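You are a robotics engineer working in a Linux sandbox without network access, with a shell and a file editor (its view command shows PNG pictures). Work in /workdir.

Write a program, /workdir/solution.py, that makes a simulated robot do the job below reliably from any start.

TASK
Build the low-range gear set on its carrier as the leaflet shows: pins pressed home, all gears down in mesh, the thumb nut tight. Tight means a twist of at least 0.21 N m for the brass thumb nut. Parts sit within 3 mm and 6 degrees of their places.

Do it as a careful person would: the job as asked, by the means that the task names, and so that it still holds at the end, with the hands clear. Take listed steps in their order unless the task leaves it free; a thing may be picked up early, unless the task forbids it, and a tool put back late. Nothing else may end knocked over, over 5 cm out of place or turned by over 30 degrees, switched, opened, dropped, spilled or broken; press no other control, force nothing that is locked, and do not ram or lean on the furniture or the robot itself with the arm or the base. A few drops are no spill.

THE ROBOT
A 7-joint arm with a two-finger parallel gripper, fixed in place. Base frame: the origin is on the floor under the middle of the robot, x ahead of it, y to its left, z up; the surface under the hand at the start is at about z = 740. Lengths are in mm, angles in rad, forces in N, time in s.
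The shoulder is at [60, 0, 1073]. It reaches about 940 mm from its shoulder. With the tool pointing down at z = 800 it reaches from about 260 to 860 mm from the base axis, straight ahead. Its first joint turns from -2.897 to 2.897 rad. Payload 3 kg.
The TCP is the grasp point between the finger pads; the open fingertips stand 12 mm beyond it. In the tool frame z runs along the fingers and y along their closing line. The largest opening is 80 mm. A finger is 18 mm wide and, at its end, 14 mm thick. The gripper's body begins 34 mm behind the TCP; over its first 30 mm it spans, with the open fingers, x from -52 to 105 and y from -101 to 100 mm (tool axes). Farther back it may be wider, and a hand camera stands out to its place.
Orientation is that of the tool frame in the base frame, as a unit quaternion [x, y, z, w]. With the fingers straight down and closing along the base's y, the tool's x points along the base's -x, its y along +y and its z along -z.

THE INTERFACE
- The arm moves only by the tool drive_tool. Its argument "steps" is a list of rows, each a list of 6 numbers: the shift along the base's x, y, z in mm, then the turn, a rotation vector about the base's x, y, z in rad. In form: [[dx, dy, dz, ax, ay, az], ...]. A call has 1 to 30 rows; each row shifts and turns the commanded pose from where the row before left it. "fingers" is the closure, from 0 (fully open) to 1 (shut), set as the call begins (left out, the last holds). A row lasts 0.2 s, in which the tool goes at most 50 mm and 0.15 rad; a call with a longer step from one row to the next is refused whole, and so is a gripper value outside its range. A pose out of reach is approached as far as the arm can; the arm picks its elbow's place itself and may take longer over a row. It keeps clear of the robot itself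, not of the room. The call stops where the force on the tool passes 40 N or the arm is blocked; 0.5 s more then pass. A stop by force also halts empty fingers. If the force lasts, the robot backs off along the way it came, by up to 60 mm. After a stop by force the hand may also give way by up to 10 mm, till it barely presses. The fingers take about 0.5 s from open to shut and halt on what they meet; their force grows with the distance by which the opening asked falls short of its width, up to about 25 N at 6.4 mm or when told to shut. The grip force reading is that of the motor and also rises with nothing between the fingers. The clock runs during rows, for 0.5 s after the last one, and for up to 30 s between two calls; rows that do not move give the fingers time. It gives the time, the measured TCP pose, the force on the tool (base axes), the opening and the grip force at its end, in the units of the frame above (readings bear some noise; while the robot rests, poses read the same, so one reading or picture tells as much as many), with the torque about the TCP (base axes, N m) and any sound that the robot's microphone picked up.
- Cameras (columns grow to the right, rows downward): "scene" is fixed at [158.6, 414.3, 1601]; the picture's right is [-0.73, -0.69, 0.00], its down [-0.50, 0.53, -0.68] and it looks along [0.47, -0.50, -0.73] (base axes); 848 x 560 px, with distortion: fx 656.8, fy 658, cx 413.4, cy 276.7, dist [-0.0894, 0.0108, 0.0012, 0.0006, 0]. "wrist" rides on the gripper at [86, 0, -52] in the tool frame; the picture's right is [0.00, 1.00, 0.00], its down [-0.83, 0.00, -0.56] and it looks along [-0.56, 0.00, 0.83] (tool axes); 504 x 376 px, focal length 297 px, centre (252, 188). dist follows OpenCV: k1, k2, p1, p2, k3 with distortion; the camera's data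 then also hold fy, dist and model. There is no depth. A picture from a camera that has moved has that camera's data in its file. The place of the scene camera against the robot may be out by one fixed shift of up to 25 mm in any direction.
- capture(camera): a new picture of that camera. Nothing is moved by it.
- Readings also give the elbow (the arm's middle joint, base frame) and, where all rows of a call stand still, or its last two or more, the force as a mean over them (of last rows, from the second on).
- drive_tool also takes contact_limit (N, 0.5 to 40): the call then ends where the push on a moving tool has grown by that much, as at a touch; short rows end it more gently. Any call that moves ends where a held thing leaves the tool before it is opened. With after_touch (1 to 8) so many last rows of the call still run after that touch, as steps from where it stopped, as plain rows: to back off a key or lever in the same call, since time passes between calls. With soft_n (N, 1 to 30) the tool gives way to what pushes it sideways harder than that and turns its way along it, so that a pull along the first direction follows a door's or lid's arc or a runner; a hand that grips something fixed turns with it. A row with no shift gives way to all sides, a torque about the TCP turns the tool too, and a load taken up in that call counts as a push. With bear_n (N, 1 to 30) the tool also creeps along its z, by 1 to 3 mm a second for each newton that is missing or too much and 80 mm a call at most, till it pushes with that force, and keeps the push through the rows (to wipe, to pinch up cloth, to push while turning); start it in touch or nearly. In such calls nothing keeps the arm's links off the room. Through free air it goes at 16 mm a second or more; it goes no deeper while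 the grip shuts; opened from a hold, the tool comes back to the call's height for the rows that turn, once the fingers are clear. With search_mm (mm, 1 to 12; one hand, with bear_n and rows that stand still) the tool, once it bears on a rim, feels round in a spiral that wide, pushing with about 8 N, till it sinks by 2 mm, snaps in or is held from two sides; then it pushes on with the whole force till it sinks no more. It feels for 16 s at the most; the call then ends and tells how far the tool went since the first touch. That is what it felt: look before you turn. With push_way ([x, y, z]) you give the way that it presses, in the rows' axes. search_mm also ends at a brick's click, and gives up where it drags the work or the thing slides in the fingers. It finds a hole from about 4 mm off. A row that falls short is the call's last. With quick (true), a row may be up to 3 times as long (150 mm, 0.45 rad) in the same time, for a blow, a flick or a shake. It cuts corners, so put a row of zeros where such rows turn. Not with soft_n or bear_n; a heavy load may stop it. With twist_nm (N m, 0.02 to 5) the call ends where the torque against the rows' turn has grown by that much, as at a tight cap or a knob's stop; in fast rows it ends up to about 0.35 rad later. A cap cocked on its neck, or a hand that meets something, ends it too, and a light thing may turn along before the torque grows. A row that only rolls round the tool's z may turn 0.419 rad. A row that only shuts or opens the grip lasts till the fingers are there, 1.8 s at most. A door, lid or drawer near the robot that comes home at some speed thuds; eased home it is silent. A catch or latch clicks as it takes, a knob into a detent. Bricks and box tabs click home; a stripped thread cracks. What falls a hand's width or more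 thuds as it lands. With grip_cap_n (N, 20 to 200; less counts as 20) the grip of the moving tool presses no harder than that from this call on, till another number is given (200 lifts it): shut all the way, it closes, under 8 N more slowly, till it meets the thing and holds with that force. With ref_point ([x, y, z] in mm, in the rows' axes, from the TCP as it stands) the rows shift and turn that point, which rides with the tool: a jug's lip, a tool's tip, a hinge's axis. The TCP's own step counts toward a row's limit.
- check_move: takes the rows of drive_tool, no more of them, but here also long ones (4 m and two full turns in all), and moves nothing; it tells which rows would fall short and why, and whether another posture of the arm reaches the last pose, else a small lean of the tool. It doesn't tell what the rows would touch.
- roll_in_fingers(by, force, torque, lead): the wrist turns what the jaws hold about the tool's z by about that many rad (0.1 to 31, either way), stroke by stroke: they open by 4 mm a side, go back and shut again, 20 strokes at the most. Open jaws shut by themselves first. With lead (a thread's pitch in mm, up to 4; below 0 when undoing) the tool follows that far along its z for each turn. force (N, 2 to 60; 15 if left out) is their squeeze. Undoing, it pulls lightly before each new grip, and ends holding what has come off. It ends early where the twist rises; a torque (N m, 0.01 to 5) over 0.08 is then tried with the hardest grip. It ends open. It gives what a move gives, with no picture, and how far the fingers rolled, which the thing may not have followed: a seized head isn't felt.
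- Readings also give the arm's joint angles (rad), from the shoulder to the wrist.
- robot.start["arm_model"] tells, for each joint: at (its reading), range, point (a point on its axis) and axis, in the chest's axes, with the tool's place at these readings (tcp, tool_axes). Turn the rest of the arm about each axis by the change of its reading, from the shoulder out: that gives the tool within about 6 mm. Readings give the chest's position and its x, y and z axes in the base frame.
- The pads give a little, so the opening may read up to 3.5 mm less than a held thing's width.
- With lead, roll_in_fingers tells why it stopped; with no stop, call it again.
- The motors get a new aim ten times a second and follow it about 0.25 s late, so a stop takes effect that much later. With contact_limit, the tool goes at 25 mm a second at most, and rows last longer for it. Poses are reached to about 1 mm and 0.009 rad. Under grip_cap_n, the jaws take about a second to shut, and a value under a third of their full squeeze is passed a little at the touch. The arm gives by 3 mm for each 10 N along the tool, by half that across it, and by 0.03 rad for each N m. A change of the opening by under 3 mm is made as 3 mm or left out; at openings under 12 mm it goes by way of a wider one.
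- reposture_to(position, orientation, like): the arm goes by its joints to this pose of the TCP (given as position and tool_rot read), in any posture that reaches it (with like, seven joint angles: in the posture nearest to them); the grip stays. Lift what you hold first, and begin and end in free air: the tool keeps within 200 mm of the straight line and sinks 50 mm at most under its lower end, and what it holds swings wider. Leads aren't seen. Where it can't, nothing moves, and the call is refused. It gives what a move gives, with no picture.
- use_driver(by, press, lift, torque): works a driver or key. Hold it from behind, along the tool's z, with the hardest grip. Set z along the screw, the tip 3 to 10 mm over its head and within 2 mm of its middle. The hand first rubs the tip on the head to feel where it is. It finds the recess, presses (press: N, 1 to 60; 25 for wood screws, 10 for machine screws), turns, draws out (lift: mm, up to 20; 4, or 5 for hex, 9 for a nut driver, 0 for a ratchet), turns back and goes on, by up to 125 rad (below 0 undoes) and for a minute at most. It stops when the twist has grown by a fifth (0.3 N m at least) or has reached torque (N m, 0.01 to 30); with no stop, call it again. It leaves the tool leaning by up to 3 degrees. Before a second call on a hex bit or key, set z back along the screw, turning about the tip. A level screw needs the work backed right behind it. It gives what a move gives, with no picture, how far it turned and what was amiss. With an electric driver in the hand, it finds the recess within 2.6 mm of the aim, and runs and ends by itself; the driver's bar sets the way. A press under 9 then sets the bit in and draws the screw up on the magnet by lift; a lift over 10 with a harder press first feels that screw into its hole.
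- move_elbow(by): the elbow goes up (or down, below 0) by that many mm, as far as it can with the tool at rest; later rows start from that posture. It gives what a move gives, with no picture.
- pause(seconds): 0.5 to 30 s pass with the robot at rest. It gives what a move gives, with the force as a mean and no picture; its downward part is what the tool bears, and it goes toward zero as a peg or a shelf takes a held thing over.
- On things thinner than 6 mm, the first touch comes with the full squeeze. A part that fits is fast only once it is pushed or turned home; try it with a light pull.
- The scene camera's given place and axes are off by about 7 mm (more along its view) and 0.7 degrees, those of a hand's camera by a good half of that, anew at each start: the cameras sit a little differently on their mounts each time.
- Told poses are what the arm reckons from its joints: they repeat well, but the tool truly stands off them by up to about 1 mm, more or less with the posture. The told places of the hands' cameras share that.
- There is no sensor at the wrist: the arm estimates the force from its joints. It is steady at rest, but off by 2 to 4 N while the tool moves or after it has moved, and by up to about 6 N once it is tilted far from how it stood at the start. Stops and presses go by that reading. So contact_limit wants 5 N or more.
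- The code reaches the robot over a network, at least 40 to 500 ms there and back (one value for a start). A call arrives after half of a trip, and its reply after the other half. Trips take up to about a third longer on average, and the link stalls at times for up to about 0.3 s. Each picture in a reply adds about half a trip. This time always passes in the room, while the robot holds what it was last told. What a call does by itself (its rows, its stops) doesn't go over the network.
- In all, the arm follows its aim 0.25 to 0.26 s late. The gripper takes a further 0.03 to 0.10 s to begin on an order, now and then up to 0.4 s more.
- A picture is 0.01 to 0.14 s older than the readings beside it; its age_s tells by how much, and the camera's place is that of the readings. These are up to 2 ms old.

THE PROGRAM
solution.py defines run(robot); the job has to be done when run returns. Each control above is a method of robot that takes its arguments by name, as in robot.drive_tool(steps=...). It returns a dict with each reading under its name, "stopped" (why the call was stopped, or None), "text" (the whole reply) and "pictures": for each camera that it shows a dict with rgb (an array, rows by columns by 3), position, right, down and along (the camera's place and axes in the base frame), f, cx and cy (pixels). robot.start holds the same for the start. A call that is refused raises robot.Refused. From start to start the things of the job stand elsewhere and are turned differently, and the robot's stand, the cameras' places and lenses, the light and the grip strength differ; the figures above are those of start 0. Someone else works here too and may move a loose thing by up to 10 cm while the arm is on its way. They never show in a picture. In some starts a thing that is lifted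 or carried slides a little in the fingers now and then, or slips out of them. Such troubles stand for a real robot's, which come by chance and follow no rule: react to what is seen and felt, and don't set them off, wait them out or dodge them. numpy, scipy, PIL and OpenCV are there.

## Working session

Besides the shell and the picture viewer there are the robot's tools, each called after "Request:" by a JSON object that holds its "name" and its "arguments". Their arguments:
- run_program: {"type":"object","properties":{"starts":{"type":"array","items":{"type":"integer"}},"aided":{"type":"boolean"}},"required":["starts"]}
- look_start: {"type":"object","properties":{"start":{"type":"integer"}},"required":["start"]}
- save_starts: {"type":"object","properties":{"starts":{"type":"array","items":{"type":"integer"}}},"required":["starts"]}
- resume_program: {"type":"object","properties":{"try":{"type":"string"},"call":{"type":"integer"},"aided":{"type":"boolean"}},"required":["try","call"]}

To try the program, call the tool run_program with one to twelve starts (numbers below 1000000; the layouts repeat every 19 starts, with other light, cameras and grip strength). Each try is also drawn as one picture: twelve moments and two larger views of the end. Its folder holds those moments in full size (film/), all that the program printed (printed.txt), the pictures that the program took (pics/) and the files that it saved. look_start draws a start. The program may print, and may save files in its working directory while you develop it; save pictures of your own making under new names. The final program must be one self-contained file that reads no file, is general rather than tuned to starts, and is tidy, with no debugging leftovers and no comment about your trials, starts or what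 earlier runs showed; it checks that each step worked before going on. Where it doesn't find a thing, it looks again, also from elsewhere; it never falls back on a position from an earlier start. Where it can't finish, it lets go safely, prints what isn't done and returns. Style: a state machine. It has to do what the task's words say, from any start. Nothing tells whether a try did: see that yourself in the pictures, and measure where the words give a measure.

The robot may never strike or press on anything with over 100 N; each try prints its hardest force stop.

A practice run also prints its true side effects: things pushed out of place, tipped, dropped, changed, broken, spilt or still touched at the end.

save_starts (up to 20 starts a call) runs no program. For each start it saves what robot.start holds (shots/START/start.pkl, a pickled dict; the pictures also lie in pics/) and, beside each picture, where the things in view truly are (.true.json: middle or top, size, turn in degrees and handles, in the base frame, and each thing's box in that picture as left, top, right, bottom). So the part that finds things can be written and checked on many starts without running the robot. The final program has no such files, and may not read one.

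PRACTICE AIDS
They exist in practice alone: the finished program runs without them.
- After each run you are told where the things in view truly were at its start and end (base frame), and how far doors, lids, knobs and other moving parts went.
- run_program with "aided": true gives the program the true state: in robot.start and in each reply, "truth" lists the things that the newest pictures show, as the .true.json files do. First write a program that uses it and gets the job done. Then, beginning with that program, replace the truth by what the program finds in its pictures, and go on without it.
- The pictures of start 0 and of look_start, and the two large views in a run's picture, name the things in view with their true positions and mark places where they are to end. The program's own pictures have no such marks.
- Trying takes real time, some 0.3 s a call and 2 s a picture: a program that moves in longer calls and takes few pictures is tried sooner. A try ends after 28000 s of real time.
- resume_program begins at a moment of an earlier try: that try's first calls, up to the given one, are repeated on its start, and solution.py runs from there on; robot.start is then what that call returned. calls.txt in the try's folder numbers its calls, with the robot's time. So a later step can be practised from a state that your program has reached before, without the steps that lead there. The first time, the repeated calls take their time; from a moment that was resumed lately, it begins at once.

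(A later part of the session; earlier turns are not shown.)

View /workdir/v/a.png

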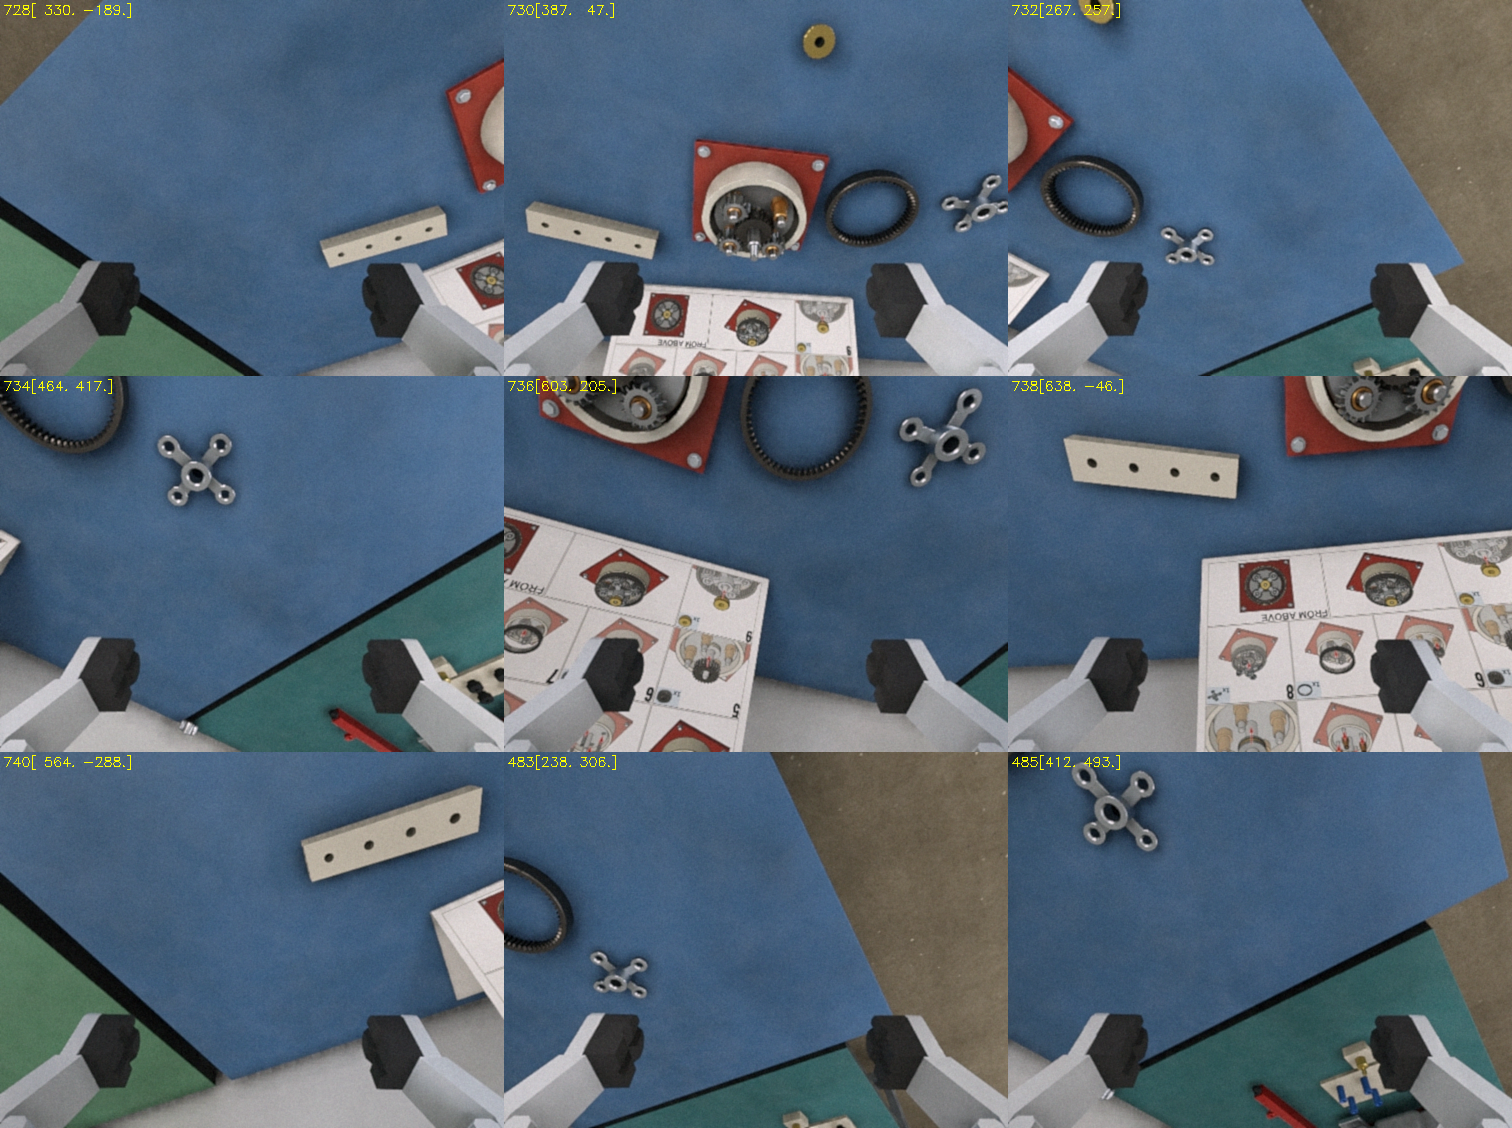

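```bash
cd /workdir && wc -l src/*.py && cat src/10_core.py src/30_arm.py
```

```text
  416 src/10_core.py
  446 src/20_see.py
  245 src/25_bench.py
  120 src/30_arm.py
  422 src/40_job.py
 1649 total
"""Builds the low-range planetary gear set on its carrier, in the leaflet's order.

Lengths are in mm, angles in rad, forces in N; places are in the robot's base frame.
"""
import re
from collections import Counter, namedtuple
from contextlib import suppress
from dataclasses import dataclass, field, replace
from functools import cache, cached_property
from itertools import product

import cv2
import numpy as np
from scipy.ndimage import gaussian_filter1d, map_coordinates
from scipy.optimize import least_squares
from scipy.spatial.transform import Rotation

PI = np.pi
UP = np.array([0.0, 0.0, 1.0])
RANDOM = np.random.default_rng(0)

# The robot.
SHOULDER = np.array([60.0, 0.0, 1073.0])
MAX_OPENING = 80.0
FINGERTIP, PALM, PAD = 12.0, 34.0, 9.0      # beyond, behind and beside the TCP
YAW_RANGE = (-1.8, 3.4)             # of the tool, from the direction in which the arm points
LEANS = (0.0, -0.25, 0.25, -0.45, 0.42, -0.55, -0.65, -0.75, -0.85)   # of the tool in a grasp, best first
LEAST_STRETCH, EASY_STRETCH, FULL_STRETCH = 205.0, 700.0, 718.0     # from the shoulder to the wrist

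# The carrier on its base plate.
TABLE_Z = 740.0
PLATE_Z, PLATE_HALF, BOLT_CIRCLE = TABLE_Z + 9.0, 86.0, 102.0
DISC_Z, DISC_R = TABLE_Z + 40.0, 52.1
RIM_Z, RIM_INNER, RIM_OUTER = TABLE_Z + 49.5, 58.8, 68.0
PIN_CIRCLE, HOLE_R = 40.0, 6.0
PIN_TOP, SHAFT_TOP = DISC_Z + 43.0, DISC_Z + 72.0

# The pin rack and the leaflet on its stand (half depth and half width).
RACK_Z, RACK_HALF = TABLE_Z + 20.0, (90.0, 22.0)
RACK_FLOOR, RACK_SLOTS = TABLE_Z + 4.0, (-66.0, -22.0, 22.0, 66.0)
LEAFLET_Z, LEAFLET_HALF = TABLE_Z + 265.0, (96.0, 210.0)

# Heights of the TCP.
SURVEY_Z = TABLE_Z + 290.0
CARRY_Z = SHAFT_TOP + 65.0
ROUND_Z = SHAFT_TOP + 45.0               # to look at the carrier from all round
CLEAR_Z = SHAFT_TOP + 25.0               # with the fingertips over the shaft
OVER_SHAFT_Z = SHAFT_TOP - PALM + 1.5    # with the palm just over the shaft

# Where the hand stops to look the table over: distance from the shoulder, and angle from the carrier.
SURVEY_STOPS = ((330, -0.75), (330, 0.0), (330, 0.75), (580, 0.66), (580, 0.22), (580, -0.22), (580, -0.66))


@dataclass(frozen=True)
class Kind:
    name: str
    count: int
    finish: str     # its colour class in pictures
    likeness: float  # the least score at which a picture is taken to show it
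    body: tuple     # stacked cylinders, as (radius, from, to) over its foot
    face: tuple     # inner and outer radius of its top face
    width: float    # the jaws' opening on it
    grip: float     # height of the TCP over its foot
    entry: float    # height of its foot where it first meets the carrier
    seat: float     # height of its foot when home

    @property
    def radius(self):
        return self.body[0][0]

    @property
    def bore(self):
        return 8.1 if self.face[0] > 8 else 5.2

    @property
    def height(self):
        return self.body[-1][2]

    @cache
    def shell(self, grown=0.0):
        """Points `grown` outside its surface, about its middle, with its axis up."""
        tubes = [(0 * UP, radius + grown, low - grown, high + grown) for radius, low, high in self.body]
        if self is RING:
            tubes.append((0 * UP, RING_BORE - grown, -grown, self.height + grown))
        if self is CROSS:
            tubes += [(eye, EYE_FACE[1] + grown, -grown, EYE_HEIGHT + grown) for eye in pin_places(0, 0)]
        points = np.vstack([centre + radius * spokes(12 if radius < 30 else 36) + z * UP
                            for centre, radius, low, high in tubes
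                            for z in np.linspace(low, high, 2 + int((high - low) / 12))])
        if self is CROSS and grown > 0:
            in_arms = np.abs(np.abs(points[:, 0]) - np.abs(points[:, 1])) < 13
            points = points[~in_arms | (points[:, 2] > 18) | (np.hypot(*points.T[:2]) > PIN_CIRCLE)]
        return points - self.height / 2 * UP


PIN = Kind("pin", 4, "steel", 0.6, ((5, 0, 53),), (0, 4.8), 9.3, 42, DISC_Z, DISC_Z - 10)
BUSH = Kind("bush", 4, "bronze", 0.55, ((11, 0, 10), (8, 10, 32)), (5.4, 7.8), 15.4, 26, PIN_TOP, DISC_Z)
BEARING = Kind("thrust bearing", 1, "steel", 0.78, ((19, 0, 10),), (9.2, 19.1), 37.3, 13.5, SHAFT_TOP, DISC_Z)
SUN = Kind("sun gear", 1, "black", 0.55, ((26, 0, 20),), (9.3, 21.6), 51.5, 18, SHAFT_TOP, DISC_Z + 10)
PLANET = Kind("planet gear", 4, "steel", 0.63, ((18, 0, 20),), (9.0, 13.5), 35.2, 17, PIN_TOP, DISC_Z + 10)
RING = Kind("ring gear", 1, "black", 0.6, ((65, 0, 20),), (59.0, 64.8), 11.0, 16, PIN_TOP, DISC_Z + 10)
CROSS = Kind("carrier cross", 1, "steel", 0.4, ((16, 0, 24),), (10.0, 15.8), 31.6, 22, SHAFT_TOP, DISC_Z + 32)
NUT = Kind("thumb nut", 1, "brass", 0.5, ((16, 0, 17),), (5.3, 15.8), 31.5, 14, SHAFT_TOP, DISC_Z + 56)
BUILD_ORDER = (PIN, BUSH, BEARING, SUN, PLANET, RING, CROSS, NUT)

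RING_BORE, RING_WALL = 55.0, 59.5   # radii of the ring's teeth, and of the jaws' pinch on it
NUT_PITCH = 1.5
NUT_PROOF, NUT_FIRM = 0.25, 0.45    # twists in N m: the least that it has to bear, the most that it is given
EYE_HEIGHT, EYE_FACE = 8.0, (6.8, 11.5)   # the cross's four eyes

# Pushes on a pin, taken in turn: the depth by which the arm gives (about 2 N a mm), and the slant to the base.
PRESSES = ((7.5, 0.0), (8.0, 0.2), (10.0, 0.3), (12.0, 0.2))


# ---------------------------------------------------------------- geometry

def heading(angle):
    """Level unit vector(s) at the given angle(s) from the base's x."""
    angle = np.asarray(angle, float)
    return np.stack([np.cos(angle), np.sin(angle), np.zeros_like(angle)], -1)


def at(place, z):
    return np.array([place[0], place[1], z], float)


def wrap(angle, period=2 * PI):
    return (angle + period / 2) % period - period / 2


def azimuth(place):
    return float(np.arctan2(place[1] - SHOULDER[1], place[0] - SHOULDER[0]))


def apart(a, b):
    """Level distance between two places."""
    return float(np.hypot(a[0] - b[0], a[1] - b[1]))


def spaced(places, least):
    """The places, less those that lie near an earlier one."""
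    kept = []
    for place in places:
        if all(apart(place, other) > least for other in kept):
            kept.append(place)
    return kept


def ramp(value, zero, one):
    return np.clip((value - zero) / (one - zero), 0, 1)


def spokes(count):
    return heading(np.arange(count) * 2 * PI / count)


class Pose(namedtuple("Pose", "p yaw lean", defaults=(0.0,))):
    """Tool pose: the camera looks towards `yaw`, and `lean` swings the fingertips that way."""

    @property
    def axes(self):
        return Rotation.from_euler("yz", [PI - self.lean, self.yaw]).as_matrix()

    def raised(self, by):
        return self._replace(p=self.p + by * UP)

    def level(self, z):
        return self._replace(p=at(self.p, z))


def between(start, end, shift, turn):
    """Poses from after `start` to `end`, at most `shift` and `turn` from one to the next."""
    count = int(np.ceil(max(np.linalg.norm(end.p - start.p) / shift,
                            np.hypot(end.yaw - start.yaw, end.lean - start.lean) / turn, 1)))
    return [Pose(*(a + (b - a) * k / count for a, b in zip(start, end))) for k in range(1, count + 1)]


def finger_corners(opening, side):
    """Corners of one finger in the tool frame."""
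    return np.array([[x, side * (opening / 2 + y), z] for x in (-10, 10)
                     for y, z in ((0, FINGERTIP), (14, FINGERTIP), (0, -36), (28, -36))])


# ---------------------------------------------------------------- pictures

BRIGHT = np.array([1, 1, 1]) / 3
BLUE = np.array([-1.0, 0.0, 1.0])

# Points on an edge, its direction there, its outward side, and the colour that grows outward.
Edge = namedtuple("Edge", "points along outward colour")


def circle(centre, radius, colour, count=60):
    out = spokes(count)
    return Edge(centre + radius * out, np.cross(UP, out), out, colour)


def disc(size):
    return cv2.getStructuringElement(cv2.MORPH_ELLIPSE, (size, size))


class View:
    """One picture with its camera; `mount` corrects the told place and axes, `cast` the colours."""

    def __init__(self, picture, mount=None, cast=1.0):
        self.rgb = (np.asarray(picture["rgb"]) / cast).astype(np.float32)
        self.told_place = np.array(picture["position"], float)
        self.told_axes = np.stack([picture[k] for k in ("right", "down", "along")], 1)
        self.focal = np.array([picture["f"], picture.get("fy", picture["f"])])
        self.middle = np.array([picture["cx"], picture["cy"]]) - 0.5
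        self.dist = np.array(picture.get("dist", np.zeros(5)), float)
        self.free = np.ones(self.rgb.shape[:2], np.float32)
        self.unchanged = np.zeros_like(self.free)   # pixels that look as expected
        self.cluttered = np.zeros_like(self.free)   # pixels that show known things, of an unknown look
        self.remount(np.zeros(6) if mount is None else mount)

    def remount(self, mount):
        self.place = self.told_place + self.told_axes @ mount[:3]
        self.axes = self.told_axes @ Rotation.from_rotvec(mount[3:] / 1000).as_matrix()

    def hide_fingers(self, tcp, axes, opening):
        for side in (-1, 1):
            self.free *= 1 - self.cover(tcp + finger_corners(opening, side) @ axes.T)

    def project(self, points):
        local = (points - self.place) @ self.axes
        flat = np.clip(local[..., :2] / np.maximum(local[..., 2:], 1.0), -1.3, 1.3)
        if self.dist.any():
            k1, k2, p1, p2, k3 = self.dist
            x, y = flat[..., 0], flat[..., 1]
            r2 = x * x + y * y
            gain = 1 + r2 * (k1 + r2 * (k2 + r2 * k3))
            flat = np.stack([x * gain + 2 * p1 * x * y + p2 * (r2 + 2 * x * x),
                             y * gain + 2 * p2 * x * y + p1 * (r2 + 2 * y * y)], -1)
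        return flat * self.focal + self.middle

    def lift(self, pixel, z):
        """The point at height z that is seen at a pixel."""
        ray = self.axes @ np.append((pixel - self.middle) / self.focal, 1.0)
        return self.place + ray * (z - self.place[2]) / ray[2]

    @cached_property
    def classes(self):
        """How much each pixel looks like the table mat and like each finish, from 0 to 1."""
        r, g, b = cv2.split(cv2.GaussianBlur(self.rgb, (0, 0), 0.6))
        total = r + g + b + 6
        blue, red = (b - r) / total, (r - g) / total
        light = total / np.median(total[blue > 0.12] if (blue > 0.12).any() else total)
        grey = ramp(blue, 0.13, 0.06) * ramp(blue, -0.15, -0.09)
        warmth = red / np.maximum(-blue, 0.05)
        mat = ramp(blue, 0.09, 0.14) * ramp((b - g) / total, 0.03, 0.06) * ramp(light, 0.25, 0.4)
        unshaded = b * cv2.GaussianBlur(mat, (0, 0), 12) / (cv2.GaussianBlur(b * mat, (0, 0), 12) + 0.01)
        plate = ramp(red, 0.07, 0.14) * ramp(warmth, 0.68, 0.8)
        return {"mat": mat,
                "ground": np.maximum(mat * ramp(unshaded, 0.62, 0.82), plate) * self.free,
                "steel": grey * ramp(light, 0.65, 0.95),
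                "black": grey * ramp(light, 0.22, 0.38) * (1 - 0.6 * ramp(light, 0.9, 1.25)),
                "brass": ramp(blue, -0.04, -0.13) * ramp(warmth, 0.48, 0.34) * ramp(light, 0.45, 0.7),
                "bronze": ramp(red, 0.0, 0.07) * ramp(warmth, 0.25, 0.4) * ramp(warmth, 0.95, 0.8),
                "wood": ramp(blue, 0.05, -0.02) * ramp(blue, -0.13, -0.09) * ramp(light, 0.9, 1.25)}

    @cached_property
    def bare(self):
        """The ground, less what lies between sharp edges: polished steel that mirrors it."""
        light = np.log(cv2.GaussianBlur(self.rgb.mean(2), (0, 0), 0.9) + 15)
        edges = ramp(np.hypot(*np.gradient(light)), 0.025, 0.04) * self.free
        things = cv2.morphologyEx(np.maximum(edges, self.free - self.classes["ground"]), cv2.MORPH_CLOSE, disc(17))
        return np.minimum(self.classes["ground"], 1 - cv2.erode(things, disc(5)))

    def compare(self, expected, within=1.0):
        """Marks the pixels that look as expected; shade counts for less than a new colour or pattern."""
        near = np.ones((3, 3), np.uint8)
        new, old = (np.log(cv2.GaussianBlur(rgb, (0, 0), 0.9) + 25) for rgb in (self.rgb, expected))

        def beyond(now, before):
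            return np.maximum(now - cv2.dilate(before, near), 0) - np.maximum(cv2.erode(before, near) - now, 0)

        light = beyond(new.mean(2), old.mean(2))
        colour = beyond(*(image[..., 0] - image[..., 2] for image in (new, old)))
        pattern = beyond(*(image.mean(2) - cv2.GaussianBlur(image.mean(2), (0, 0), 2.5) for image in (new, old)))
        change = np.max([light / 0.1, -light / 0.45, np.abs(colour) / 0.15, np.abs(pattern) / 0.05], 0)
        changed = cv2.morphologyEx(cv2.medianBlur(ramp(change, 0.7, 1.3), 3), cv2.MORPH_CLOSE, disc(13))
        self.unchanged = (1 - changed) * within * self.free
        self.cluttered = self.cluttered * (1 - within)

    def compare_with(self, earlier):
        """Compares the carrier with an earlier view of it from nearly the same place."""
        size = self.free.shape[::-1]
        corners = np.float32([[0, 0], [1, 0], [1, 1], [0, 1]]) * np.float32(size)
        there = earlier.project(np.array([self.lift(corner, RIM_Z) for corner in corners]))
        warp = cv2.getPerspectiveTransform(there.astype(np.float32), corners)
        rgb, free = (cv2.warpPerspective(image, warp, size) for image in (earlier.rgb, earlier.free))
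        self.compare(rgb * np.median((self.rgb + 5) / (rgb + 5), (0, 1)), free)

    def cover(self, points):
        """The pixels within the outline of some points."""
        points = np.linspace(points[:, None], points[None], 9).reshape(-1, 3)
        pixels = self.project(points[(points - self.place) @ self.axes[:, 2] > 5]).round().astype(np.int32)
        mask = np.zeros_like(self.free)
        return cv2.fillConvexPoly(mask, cv2.convexHull(pixels), 1) if len(pixels) else mask

    def sample(self, image, points):
        """Values of a picture-sized array at a 2-D array of points; 0 outside the picture."""
        return cv2.remap(image, self.project(points).astype(np.float32), None, cv2.INTER_LINEAR)

    def trace(self, edge, reach):
        """Seeks an edge within `reach` px of its place: pixels, normals and which were found."""
        pixels = self.project(edge.points)
        normals = (self.project(edge.points + 0.1 * edge.along) - pixels)[:, ::-1] * [1, -1]
        normals /= np.linalg.norm(normals, axis=1, keepdims=True) + 1e-9
        outward = self.project(edge.points + 0.1 * edge.outward) - pixels
        normals *= np.sign((outward * normals).sum(1))[:, None]
        steps = np.arange(-reach - 2, reach + 2.01, 0.25)
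        grid = (pixels[:, None] + steps[:, None] * normals[:, None]).transpose(2, 0, 1)[::-1]
        profile = map_coordinates(self.rgb @ edge.colour.astype(np.float32), grid, order=1, mode="nearest")
        slope = 4 * gaussian_filter1d(profile, 2.5, axis=1, order=1)[:, 8:-8]
        peak = slope.argmax(1)
        inner = np.clip(peak, 1, slope.shape[1] - 2)
        before, top, after = (slope[np.arange(len(peak)), inner + k] for k in (-1, 0, 1))
        found = (peak == inner) & (top > 4)
        shift = steps[inner + 8] + 0.125 * (before - after) / np.minimum(before - 2 * top + after, -1e-6)
        pixels = pixels + np.where(found, shift, 0)[:, None] * normals
        return pixels, normals, found & (map_coordinates(self.free, pixels.T[::-1], order=0) > 0)


def fit_edges(model, start, reaches, spread=None):
    """Fits the parameters of `model`, which yields (view, edge) pairs, to the pictures.

    Returns them with the share of the edges' points that lie on an edge in the pictures.
    """
    start = values = np.array(start, float)
    spread = np.full(len(start), 30.0) if spread is None else np.array(spread, float)
    for reach in reaches:
        traces = [view.trace(edge, reach) for view, edge in model(values)]

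        def misses(trial):
            gaps = [((view.project(edge.points) - pixels) * normals).sum(1)[found]
                    for (view, edge), (pixels, normals, found) in zip(model(trial), traces)]
            return np.concatenate(gaps + [0.3 * (trial - start) / spread])

        result = least_squares(misses, values, loss="cauchy", f_scale=0.2 * reach, x_scale=spread, max_nfev=15)
        values = result.x
    hits = np.count_nonzero(np.abs(result.fun[:-len(start)]) < 0.8)
    return values, hits / sum(len(found) for _, _, found in traces)


def level_grid(centre, half, step):
    """A square of level points about a centre; x runs down its rows, y along its columns."""
    ticks = np.arange(-round(half / step), round(half / step) + 1) * step
    return centre + np.stack(np.broadcast_arrays(ticks[:, None], ticks[None], 0.0), -1)


# ---------------------------------------------------------------- finding the carrier

def find_plate(view):
    """Middle and turn of the red base plate, or None."""
    r, g, b = cv2.split(cv2.GaussianBlur(view.rgb, (0, 0), 0.8))
    red = ((r > 1.6 * g + 5) & (r > 1.6 * b + 5) & (g < 1.6 * b + 5)) * view.free
    step = 2.0
    grid = level_grid(at(SHOULDER + [400, 0, 0], PLATE_Z), 900, step)
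    mask = (view.sample(red.astype(np.float32), grid) > 0.5).astype(np.uint8)
    _, labels = cv2.connectedComponents(cv2.dilate(mask, np.ones((3, 3), np.uint8)))
    sizes = np.bincount(labels[mask > 0], minlength=1) * step ** 2
    for label in np.argsort(-sizes)[:6]:
        if sizes[label] < 4000:
            break
        points = grid[(labels == label) & (mask > 0)][:, :2].astype(np.float32)
        turns = np.arange(0, PI / 2, 0.01)
        spans = np.stack([points @ heading(turns + k * PI / 2)[:, :2].T for k in range(2)])
        low, high = spans.min(1), spans.max(1)
        on_border = ((spans < low[:, None] + 5) | (spans > high[:, None] - 5)).sum((0, 1))
        k = on_border.argmax()
        if np.abs(high[:, k] - low[:, k] - 2 * PLATE_HALF).max() < 22:
            middle = (high[:, k] + low[:, k]) / 2
            return at(middle @ heading([turns[k], turns[k] + PI / 2]), DISC_Z), turns[k]
    return None


def pin_places(centre, turn):
    return centre + PIN_CIRCLE * heading(turn + PI / 4 + np.arange(4) * PI / 2)


def carrier_edges(view, centre, turn):
    yield circle(at(centre, RIM_Z), RIM_INNER, BRIGHT, 90)
    yield circle(at(centre, RIM_Z), RIM_OUTER, -BRIGHT, 90)
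    yield circle(at(centre, DISC_Z), DISC_R, -BRIGHT, 90)
    for hole in pin_places(at(centre, DISC_Z), turn):
        yield circle(hole, HOLE_R, BRIGHT, 24)


def fit_carrier(views, centre):
    """Finds the bare carrier and the hand camera's mount together from views all round it."""
    turns = np.arange(0, PI / 2, 0.02)
    holes = np.array([pin_places(centre, turn) for turn in turns])
    shade = sum(view.sample(cv2.GaussianBlur(view.rgb, (0, 0), 4), holes).sum((1, 2)) for view in views)
    turn = turns[shade.argmin()]

    def model(values):
        for view in views:
            view.remount(values[3:])
            for edge in carrier_edges(view, values[:2], values[2]):
                yield view, edge

    values, share = fit_edges(model, np.r_[centre[:2], turn, np.zeros(6)], (14, 9, 5, 3, 2, 1.5),
                              spread=[20, 20, 0.2, 4, 4, 4, 7, 7, 7])
    return at(values, DISC_Z), values[2], values[3:], share


def refit_carrier(view, centre):
    """The carrier's middle as the arm reckons it in its present posture."""
    def model(values):
        return [(view, circle(at(values, RIM_Z), RIM_INNER, BRIGHT, 90)),
                (view, circle(at(values, RIM_Z), RIM_OUTER, -BRIGHT, 90))]

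    values, share = fit_edges(model, centre[:2], (4, 2.5, 1.5), spread=[1, 1])
    return at(values, DISC_Z) if share > 0.25 and apart(values, centre) < 2 else centre


# ---------------------------------------------------------------- the arm

class Arm:
    """Moves the tool to poses, and keeps its commanded pose and the latest readings."""

    ROW_TIME, ROW_TURN, ROWS = 0.2, 0.14, 30
    STILL = [0.0] * 6

    def __init__(self, robot):
        self.robot = robot
        self.reading = robot.start
        self.mount, self.cast = np.zeros(6), 1.0
        self.aim = self.measured()
        self.heard = Counter()

    @property
    def tcp(self):
        return np.array(self.reading["position"], float)

    @property
    def axes(self):
        return Rotation.from_quat(self.reading["tool_rot"]).as_matrix()

    @property
    def opening(self):
        return self.reading["grip_width"]

    def measured(self):
        """The measured pose, its yaw unwound by the last joint's angle."""
        axes = self.axes
        yaw = np.arctan2(-axes[0, 1], axes[1, 1])
        unwound = azimuth(self.tcp) - self.reading["joint angles"][6]
        return Pose(self.tcp, unwound + wrap(yaw - unwound), np.arctan2(-axes[2, 0], -axes[2, 2]))

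    def note(self, reading):
        self.reading = reading
        self.heard.update(re.findall("snap|pop", str(reading.get("heard"))))

    def look(self):
        view = View(self.robot.capture(camera="wrist")["pictures"]["wrist"], self.mount, self.cast)
        view.hide_fingers(self.tcp, self.axes, self.opening)
        return view

    def drive(self, rows, **options):
        """Runs rows; tells whether they ran to their end."""
        for first in range(0, len(rows), self.ROWS):
            self.note(self.robot.drive_tool(steps=rows[first:first + self.ROWS], **options))
            if self.reading["stopped"]:
                return False
        return True

    def rows(self, goal, speed):
        """Rows to a pose, in the robot's steps of 0.1 mm so that no rounding adds up."""
        *way, _ = between(self.aim, goal, speed * self.ROW_TIME, self.ROW_TURN)
        poses = [self.aim, *map(within_reach, way), goal]
        return [np.r_[b.p.round(1) - a.p.round(1), Rotation.from_matrix(b.axes @ a.axes.T).as_rotvec()].tolist()
                for a, b in zip(poses, poses[1:])]

    def move(self, goal, speed=180.0, opening=None):
        """Goes to a pose through free air; tells whether it got there."""
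        options = {} if opening is None else {"fingers": 1 - opening / MAX_OPENING}
        done = self.drive(self.rows(goal, speed) + [self.STILL], **options)
        miss = np.linalg.norm(self.tcp - goal.p)
        exact = done and miss < 1.2 and np.abs(self.axes - goal.axes).max() < 0.015
        self.aim = goal if exact else self.measured()
        return done and miss < 8

    def follow(self, path, **options):
        """Goes from pose to pose for as long as it gets to each."""
        return all(self.move(pose, **options) for pose in path
                   if len(between(self.aim, pose, 1, 0.01)) > 1 or pose is path[-1])

    def push(self, goal, limit, speed):
        """Goes straight to a pose, or till the push has grown by `limit`; tells whether it touched."""
        way = goal.p - self.aim.p
        touched = not self.drive(self.rows(goal, speed), contact_limit=limit)
        short = touched * (goal.p - self.tcp) @ way / max(way @ way, 0.01)
        self.aim = goal._replace(p=goal.p - short * way)
        return touched

    def lower(self, z, limit, speed=20.0):
        return self.push(self.aim.level(z), limit, speed)

    @property
    def crooked(self):
        """Whether the elbow has wandered off the plane of shoulder and hand."""
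        return abs(self.reading["joint angles"][2]) > 0.65

    def straighten(self):
        joints, towards = self.reading["joint angles"], azimuth(self.tcp)
        like = [towards, 0.3, 0.0, joints[3], 0.0, joints[5], towards - self.aim.yaw]
        with suppress(self.robot.Refused):
            self.note(self.robot.reposture_to(position=self.reading["position"],
                                              orientation=self.reading["tool_rot"], like=like))
            self.aim = self.measured()

    def set_opening(self, opening):
        self.drive([self.STILL] * 2, fingers=1 - opening / MAX_OPENING)

    def feel_in(self, force):
        """Feels round for the hole under the held part and pushes it in."""
        self.drive([self.STILL] * 3, bear_n=force, search_mm=4)
        self.aim = self.measured()

    def screw(self):
        """Runs the nut between the open jaws down its thread; tells whether it began to bind."""
        self.note(self.robot.roll_in_fingers(by=20, lead=NUT_PITCH, torque=0.3))
        self.aim = self.measured()
        return bool(self.reading["stopped"])

    def twist(self, pose, opening, torque):
        """Grips at a pose and turns clockwise; tells whether it met that torque."""
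        self.move(pose)
        self.set_opening(0)
        met = not self.drive([[0, 0, 0, 0, 0, -0.05]] * 24, twist_nm=torque)
        self.aim = self.measured()
        self.set_opening(opening)
        return met
```

```bash
cd /workdir && cat src/40_job.py
```

```text
# ---------------------------------------------------------------- the job

class Stuck(Exception):
    """The job can't go on."""


class Job:
    """The state machine: each state is a method that returns the next one."""

    def __init__(self, robot):
        self.robot = robot
        self.arm = Arm(robot)
        self.todo = [kind for kind in BUILD_ORDER for _ in range(kind.count)]
        self.tries = Counter()
        self.bench = None
        self.carrier_views = []     # the carrier from all round, as last built up
        self.suspects = []          # places where a missing part may be
        self.to_press = []          # pins that may be loose, the likeliest first
        self.part = self.grasp = self.hold = None
        self.target = self.place = None     # the part's seat, and where the arm reckons it from above
        self.upset = False          # whether the part may have shifted in the jaws

    def run(self):
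        state = self.locate_carrier
        try:
            while state:
                state = state()
        except (Stuck, self.robot.Refused) as why:
            self.give_up(why)

    # ------------------------------------------------------------ steps that the states share

    def count_try(self, what, most):
        """Counts the tries at something for the part in turn, and gives up after the most."""
        key = (what, len(self.todo))
        self.tries[key] += 1
        if self.tries[key] > most:
            raise Stuck(f"too many tries to {what}")
        return self.tries[key]

    def tidy_posture(self):
        arm, bench = self.arm, self.bench
        high = arm.aim.level(max(arm.aim.p[2], CARRY_Z + 20))
        if arm.crooked and bench.room(high.raised(-50), arm.opening, bench.obstacles()) > 10 and arm.move(high):
            arm.straighten()

    def travel(self, goal, opening):
        """Takes the empty hand to a pose; tells whether it got there."""
        up, *path = self.bench.route(self.arm.aim, goal, opening)
        if not self.arm.move(up, speed=120):
            return False
        self.tidy_posture()
        return self.arm.follow(path, opening=opening)

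    def convey(self, goal):
        """Takes the held part to a pose; tells whether both got there."""
        path = self.bench.route(self.arm.aim, goal, self.arm.opening, self.hold.points)
        return self.arm.follow(path, speed=100) and self.holding()

    @property
    def pins(self):
        return [part for part in self.bench.fitted if part.kind is PIN] if self.bench else []

    @property
    def loose_pins(self):
        """How many of the fitted pins aren't fast: each snaps as it goes home, and pops if it comes loose."""
        return max(len(self.pins) - self.arm.heard["snap"] + self.arm.heard["pop"], 0)

    def holding(self):
        return self.hold is not None and abs(self.arm.opening - self.hold.width) < 3

    def look_round(self, centre):
        """Views of the carrier from four sides."""
        arm, views = self.arm, {}
        yaws = azimuth(centre) + np.array([-1.5, 0.0, 1.5, 3.0])
        for yaw in yaws if arm.aim.yaw < yaws.mean() else yaws[::-1]:
            arm.move(Pose(at(centre, ROUND_Z), yaw), opening=MAX_OPENING)
            views[yaw] = arm.look()
        return [views[yaw] for yaw in yaws]

    def yaw_over(self, place):
        """The yaw over a pin's place that keeps the shaft on the camera's side of the hand."""
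        middle = azimuth(place) + np.mean(YAW_RANGE)
        outward = np.arctan2(*(place - self.bench.centre)[1::-1])
        return middle + np.clip(wrap(outward - middle), *(YAW_RANGE - np.mean(YAW_RANGE)))

    def over_seat(self):
        """The pose that holds the part high over its seat, turned as it has to go on."""
        kind, yaw = self.part.kind, azimuth(self.target) + np.mean(YAW_RANGE)
        if kind.count > 1:
            yaw = self.yaw_over(self.target)
        elif kind is not NUT:
            yaw += wrap(self.bench.turn - (self.hold.turn if kind is CROSS else 0) - yaw, PI / 2)
        return self.hold.pose(at(self.target, SHAFT_TOP + 20 + 0.3 * kind.radius), yaw)

    def least_score(self, part, compared):
        """The score from which a fallen part is believed to lie as fitted: less, the longer it has been sought."""
        if compared and part.kind is BEARING and apart(part.middle, self.bench.centre) < DISC_R:
            least = 0.2     # it is as grey as the carrier
        else:
            least = np.clip(0.6 - 0.08 * self.tries["find the parts", len(self.todo)], 0.3, 0.5)
        return least + 0.04 * len(self.bench.tried_on(part))

    def feel_top(self, pose, opening):
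        """Touches the part in its seat from above; tells how much too high it lies."""
        arm, kind = self.arm, self.part.kind
        touch = kind.seat + kind.height + FINGERTIP
        arm.move(arm.aim.level(pose.p[2]), speed=100)
        arm.move(pose, opening=opening)
        arm.lower(touch - 2, 8, 12)
        return arm.tcp[2] - touch

    # ------------------------------------------------------------ states: finding things

    def locate_carrier(self):
        """Finds the base plate, from the scene camera or else from the hand, and measures the carrier."""
        arm, tries = self.arm, self.count_try("find the carrier", 8)
        if tries == 1:
            plate = find_plate(View(self.robot.start["pictures"]["scene"]))
        else:
            towards = (-1) ** tries * ((tries - 1) // 2) * 0.7
            arm.follow([arm.aim.level(SURVEY_Z), Pose(at(SHOULDER + 450 * heading(towards), SURVEY_Z), towards)])
            plate = find_plate(arm.look())
        if plate:
            towards = azimuth(plate[0])
            arm.move(Pose(at(plate[0] - 100 * heading(towards), SURVEY_Z), towards))
            overview = arm.look()
            plate = find_plate(overview)
        if not plate:
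            return self.locate_carrier
        views = self.look_round(plate[0])
        centre, turn, mount, share = fit_carrier([overview] + views, plate[0])
        if share < 0.35:
            return self.locate_carrier
        grey = np.median([view.sample(view.rgb, (centre + 25 * spokes(60))[None]) for view in views], (0, 1, 2))
        arm.mount, arm.cast = mount, grey / grey.mean()
        self.bench = Bench(centre, turn)
        self.carrier_views = self.look_round(centre)
        return self.survey

    def survey(self):
        """Looks the table over for the loose parts, from other places each time."""
        arm, bench = self.arm, self.bench
        shift = self.count_try("find the parts", 10) % 3 - 1
        last, views = arm.tcp, []
        arm.move(arm.aim.level(SURVEY_Z))
        for distance, swing in SURVEY_STOPS:
            towards = azimuth(bench.centre) + swing + 0.15 * shift
            arm.move(Pose(at(SHOULDER + (distance + 25 * abs(shift)) * heading(towards), SURVEY_Z), towards),
                     opening=MAX_OPENING)
            views.append(arm.look())
            if arm.crooked:
                arm.straighten()
        bench.update(views, self.todo)
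        self.suspects = [place for places in (bench.suspects(views) + [bench.centre], bench.hiding_places())
                         for place in sorted(places, key=lambda place: apart(place, last))]
        return self.examine

    def examine(self):
        """Seeks the parts that aren't standing anywhere, by close looks at where they may be."""
        arm, bench = self.arm, self.bench
        missing = bench.missing(self.todo)
        if not (missing and self.suspects):
            return self.choose
        place, reach, views = self.suspects.pop(0), 50, []
        if apart(place, bench.centre) > RIM_OUTER:
            views = [arm.look() for pose in bench.plan_views(place) if self.travel(pose, MAX_OPENING)]
            for view in views:
                bench.mark_known(view, 2)
                discount_rack(view, bench.rack)
        elif self.travel(Pose(at(bench.centre, CARRY_Z), azimuth(bench.centre)), MAX_OPENING):
            place, reach, views = bench.centre, 75, self.look_round(bench.centre)
            for view, earlier in zip(views, self.carrier_views):
                view.compare_with(earlier)
        relief = Relief(bench.obstacles(), place, reach + 110)
        fits = [fit_pose(views, kind, place, reach, relief,
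                         [Part(kind, seat, bench.turn, stray=True) for seat in bench.free_seats(kind)])
                for kind in 3 * list(missing) if views]
        fits += [fit_standing_pin(views, relief)] if views and PIN in missing else []
        part = max(fits, key=lambda fit: fit.score, default=None)
        if part is None or part.score < self.least_score(part, compared=place is bench.centre):
            return self.examine
        for seat in bench.free_seats(part.kind) if part.kind is self.todo[0] and part.axis[2] > 0.98 else ():
            if apart(part.foot, seat) < 3.5 and part.foot[2] < seat[2] + (14 if part.kind in (PIN, NUT) else 4):
                self.part, self.target, self.place = part, seat, seat
                return self.adopt
        bench.parts.append(part)
        return self.examine

    def doubt(self):
        """The part isn't as it seemed: has its place examined."""
        self.bench.parts.remove(self.part)
        self.suspects = [at(self.part.middle, TABLE_Z + 10)] + (self.suspects if self.part.stray else [])
        return self.examine

    def choose(self):
        """Chooses the next part in the leaflet's order: a fallen one first, then the easiest."""
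        if not self.todo:
            return self.finish
        plans = [(part, self.bench.plan_grasp(part)) for part in self.bench.parts if part.kind is self.todo[0]]
        plans = [(part, grasp) for part, grasp in plans if grasp]
        if not plans:
            self.bench.parts = [part for part in self.bench.parts if part.kind is not self.todo[0]]
            return self.survey
        self.part, self.grasp = max(plans, key=lambda plan: 40 * (plan[0].stray or plan[0] is self.part)
                                    + min(plan[1].room, 10) - 20 * abs(plan[1].pinch.lean))
        return self.sight

    def sight(self):
        """Goes over the part and measures its place afresh."""
        self.count_try("get hold of the part", 20)
        arm, bench, part, kind = self.arm, self.bench, self.part, self.part.kind
        pose = self.grasp.pinch.pose
        bench.tried.append(pose._replace(p=part.middle))
        if not self.travel(pose.raised(95 if kind is RING else 50), self.grasp.opening):
            return self.survey
        if part.stray:
            return self.pick
        view = arm.look()
        if part.slot is not None:
            rack, share = fit_rack([view], bench.rack)
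            part.foot = slot_foot(rack, part.slot)
            if share < 0.3 or not is_racked([view], part):
                return self.survey
        else:
            seen = [p for p in find_parts(view, kind, part.foot, 20)
                    if p.score > kind.likeness and apart(p.foot, part.foot) < 12]
            if not seen:
                return self.doubt
            part.foot, part.turn = seen[0].foot, seen[0].turn
            refine(view, part)
        return self.pick

    # ------------------------------------------------------------ states: handling a part

    def pick(self):
        """Grips the part and lifts it; one that doesn't then hang upright is first set down again."""
        arm, pinch, opening = self.arm, self.grasp.pinch, self.grasp.opening
        part, pose = pinch.part, pinch.pose
        arm.move(pose.raised(50 if part.stray else 30), speed=120)
        if arm.lower(pose.p[2], 8) and arm.tcp[2] > pose.p[2] + 3:
            return self.doubt
        arm.set_opening(0)
        if not self.bench.is_gripped(self.part, self.grasp, arm.opening):
            arm.set_opening(opening)
            return self.doubt
        offset = (part.foot - arm.tcp) @ arm.axes
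        offset[1] = -RING_WALL if part.kind is RING else 0.0
        self.hold = Hold(offset, part.turn - arm.measured().yaw, (part.points - arm.tcp) @ arm.axes, arm.opening)
        self.upset = part.stray and (part.foot[2] > TABLE_Z + 1 or part.axis[2] < 1)
        self.bench.parts.remove(self.part)
        if not (arm.move(pose.raised(25), speed=60) and self.holding()):
            return self.recover
        return self.park if pose.lean or self.upset else self.carry

    def park(self):
        """Sets the held part down on the open table, to take it anew."""
        arm, kind = self.arm, self.part.kind
        pose, spot = self.bench.plan_parking(self.grasp, self.hold)
        if pose.lean < -0.7:
            if not self.convey(Pose(at(pose.p, SHAFT_TOP), pose.yaw)):
                return self.recover
            self.tidy_posture()
        if not self.convey(pose.raised(22)):
            return self.recover
        arm.lower(pose.p[2] - 1, 6, 10)
        arm.set_opening(MAX_OPENING if kind is CROSS else self.grasp.opening)
        if kind is CROSS:
            arm.push(pose._replace(p=pose.p - 70 * pose.axes[:, 2]), 15, 25)
        self.part, self.hold = Part(kind, spot, self.hold.turn + pose.yaw), None
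        self.bench.parts.append(self.part)
        _, stands = self.grasp.pinch.parking
        return self.choose if stands and not (self.upset and kind in (PIN, BUSH, CROSS)) else self.doubt

    def recover(self):
        """The part has slipped or met something: parks it or, if it is gone, seeks it."""
        self.count_try("carry the part", 10)
        self.upset = True
        if self.holding():
            return self.park
        self.arm.set_opening(self.grasp.opening)
        self.hold = None
        return self.survey

    def carry(self):
        """Carries the part low over the table, and rises only beside the carrier."""
        bench, kind = self.bench, self.part.kind
        self.target = bench.free_seats(kind)[0]
        over = self.over_seat()
        share = min((PLATE_HALF + 50 + kind.radius) / max(apart(self.part.foot, bench.centre), 1), 1)
        beside = self.hold.pose(at(bench.centre + share * (self.part.foot - bench.centre), TABLE_Z), over.yaw)
        low = bench.route(self.arm.aim, beside, self.arm.opening, self.hold.points)[1]
        return self.align if self.convey(low) and self.convey(over) else self.recover

    def align(self):
        """Measures the carrier from where the hand is, and brings the part just over its seat."""
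        arm, bench, kind = self.arm, self.bench, self.part.kind
        self.place = self.target + refit_carrier(arm.look(), bench.centre) - bench.centre
        near = self.hold.pose(at(self.place, kind.entry + 20), arm.aim.yaw)
        return self.fit if arm.move(near, speed=100) and self.holding() else self.recover

    def fit(self):
        """Lowers the held part as far as the hand can go, feeling for the hole or the mesh on the way."""
        arm, kind = self.arm, self.part.kind
        grip, yaw = self.hold.offset[2], arm.aim.yaw
        lowest = kind.seat + grip - 1.5
        enough = kind.seat + grip + min(11, 0.55 * (kind.entry - kind.seat))
        if kind.count == 1 and lowest < OVER_SHAFT_Z:
            lowest, enough = OVER_SHAFT_Z, OVER_SHAFT_Z + 1.5
        if kind is NUT:
            enough = SHAFT_TOP + grip - 3
        twists = (0, 1, -1, 0.5, -0.5) if kind in (PLANET, RING) else (0, 0)
        for twist in twists[1:] if self.tries["seat the part", len(self.todo)] else twists:
            if twist:
                arm.move(arm.aim.level(max(arm.tcp[2] + 3, PIN_TOP - 6 + grip)), speed=40)
                arm.move(self.hold.pose(self.place, yaw + 2.1 * twist / kind.radius).level(arm.aim.p[2]))
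            arm.lower(lowest, 10, 12)
            if arm.tcp[2] > kind.entry + grip + 6:
                break
            if arm.tcp[2] > enough and kind is not RING and self.holding():
                arm.feel_in(10)
            if not self.holding():
                break
            if arm.tcp[2] < enough:
                arm.set_opening(kind.width + 9)
                return self.tighten if kind is NUT else self.check_seat
        return self.recover

    def adopt(self):
        """A part has fallen onto its own seat: goes over it as if it had just been put there."""
        kind = self.part.kind
        self.hold = Hold(np.array([0, -RING_WALL * (kind is RING), kind.grip]), 0.0, kind.shell(), kind.width)
        return self.check_seat if self.travel(self.over_seat(), kind.width + 9) else self.survey

    def check_seat(self):
        """Feels whether the part lies in its seat, and takes hold of it again if it doesn't."""
        arm, bench, kind = self.arm, self.bench, self.part.kind
        held, highs = arm.aim, [0.0]
        if kind is RING:
            across = Pose(2 * self.place - held.p, held.yaw)
            highs = [self.feel_top(pose.level(CLEAR_Z), 0) for pose in (across, held)]
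        elif kind in (SUN, PLANET, CROSS, NUT):
            highs = [self.feel_top(held.raised(20), 21)]
        arm.move(arm.aim.level(CLEAR_Z), speed=100)
        if max(highs) > 2:
            tries = self.count_try("seat the part", 11)
            arm.set_opening(kind.width + 9)
            if kind is NUT:
                return self.tighten
            arm.lower(max(kind.seat + highs[-1] + self.hold.offset[2], OVER_SHAFT_Z * (kind.count == 1)), 8)
            arm.set_opening(0)
            arm.move(arm.aim.level(max(arm.tcp[2], PIN_TOP - 6 + kind.grip)), speed=30)
            return self.fit if tries % 3 and self.holding() else self.recover
        bench.fitted.append(Part(kind, self.target, bench.turn))
        self.todo.pop(0)
        self.hold, self.to_press, bench.tried = None, [], []
        return self.press_pins

    def press_pins(self):
        """Presses the pins in turn with the shut fingers, till none is loose."""
        arm = self.arm
        if not self.loose_pins:
            return self.record
        self.to_press = self.to_press or sorted(self.pins, key=lambda pin: apart(pin.foot, self.target))
        pin, pops = self.to_press[0], arm.heard["pop"]
        tries = self.count_try(f"press pin {self.pins.index(pin) + 1} home", 16)
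        depth, slant = PRESSES[(tries - 1) % len(PRESSES)]
        top = Pose(at(pin.foot, PIN_TOP + FINGERTIP), self.yaw_over(pin.foot))
        over, under = (top._replace(p=top.p + by * (UP + slant * heading(azimuth(top.p)))) for by in (5, -depth))
        arm.move(over.level(CLEAR_Z), opening=0)
        arm.move(over, speed=60)
        arm.push(under, 36, 8)
        high = arm.tcp[2] - top.p[2]
        arm.move(over.level(CLEAR_Z), speed=100)
        if high < -4 and self.part.kind is PIN:
            self.bench.fitted.remove(pin)
            self.todo.insert(0, PIN)
            return self.survey
        if high < 1.5 and arm.heard["pop"] == pops:
            self.to_press.pop(0)
        return self.press_pins

    def record(self):
        """Notes how the carrier looks now, so that a part that falls into it can be told from the rest."""
        if self.todo:
            self.carrier_views = self.look_round(self.bench.centre)
        return self.choose

    def tighten(self):
        """Runs the nut down, pulls it firm with the hardest grip, and tries whether it bears the twist."""
        arm, tries = self.arm, self.count_try("tighten the nut", 8)
        grip = Pose(at(self.place, NUT.seat + NUT.grip + 0.5), azimuth(self.place) + np.mean(YAW_RANGE))
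        arm.move(grip.raised(9 if tries == 1 else 6))
        if not arm.screw() and tries < 3:
            return self.tighten
        met = [arm.twist(grip, NUT.width + 9, torque) for torque in (NUT_FIRM, NUT_FIRM, NUT_PROOF, NUT_PROOF)]
        return self.check_seat if all(met[2:]) else self.tighten

    # ------------------------------------------------------------ ends

    def finish(self):
        self.arm.move(self.arm.aim.level(SURVEY_Z))
        if self.loose_pins:
            return self.press_pins
        print("The gear set is built.")
        return None

    def give_up(self, why):
        """Puts down what the hand holds, moves clear and tells what is left."""
        with suppress(self.robot.Refused):
            if self.holding():
                self.park()
            self.arm.set_opening(min(self.arm.opening + 9, MAX_OPENING))
            self.arm.move(self.arm.aim.level(SURVEY_Z))
        left = [f"{count} x {kind.name} to fit" for kind, count in Counter(self.todo).items()]
        print(f"Stopped: {why}. Not done:", ", ".join(left + [f"{self.loose_pins} x pin to press home"] * (self.loose_pins > 0)))


def run(robot):
    Job(robot).run()
```

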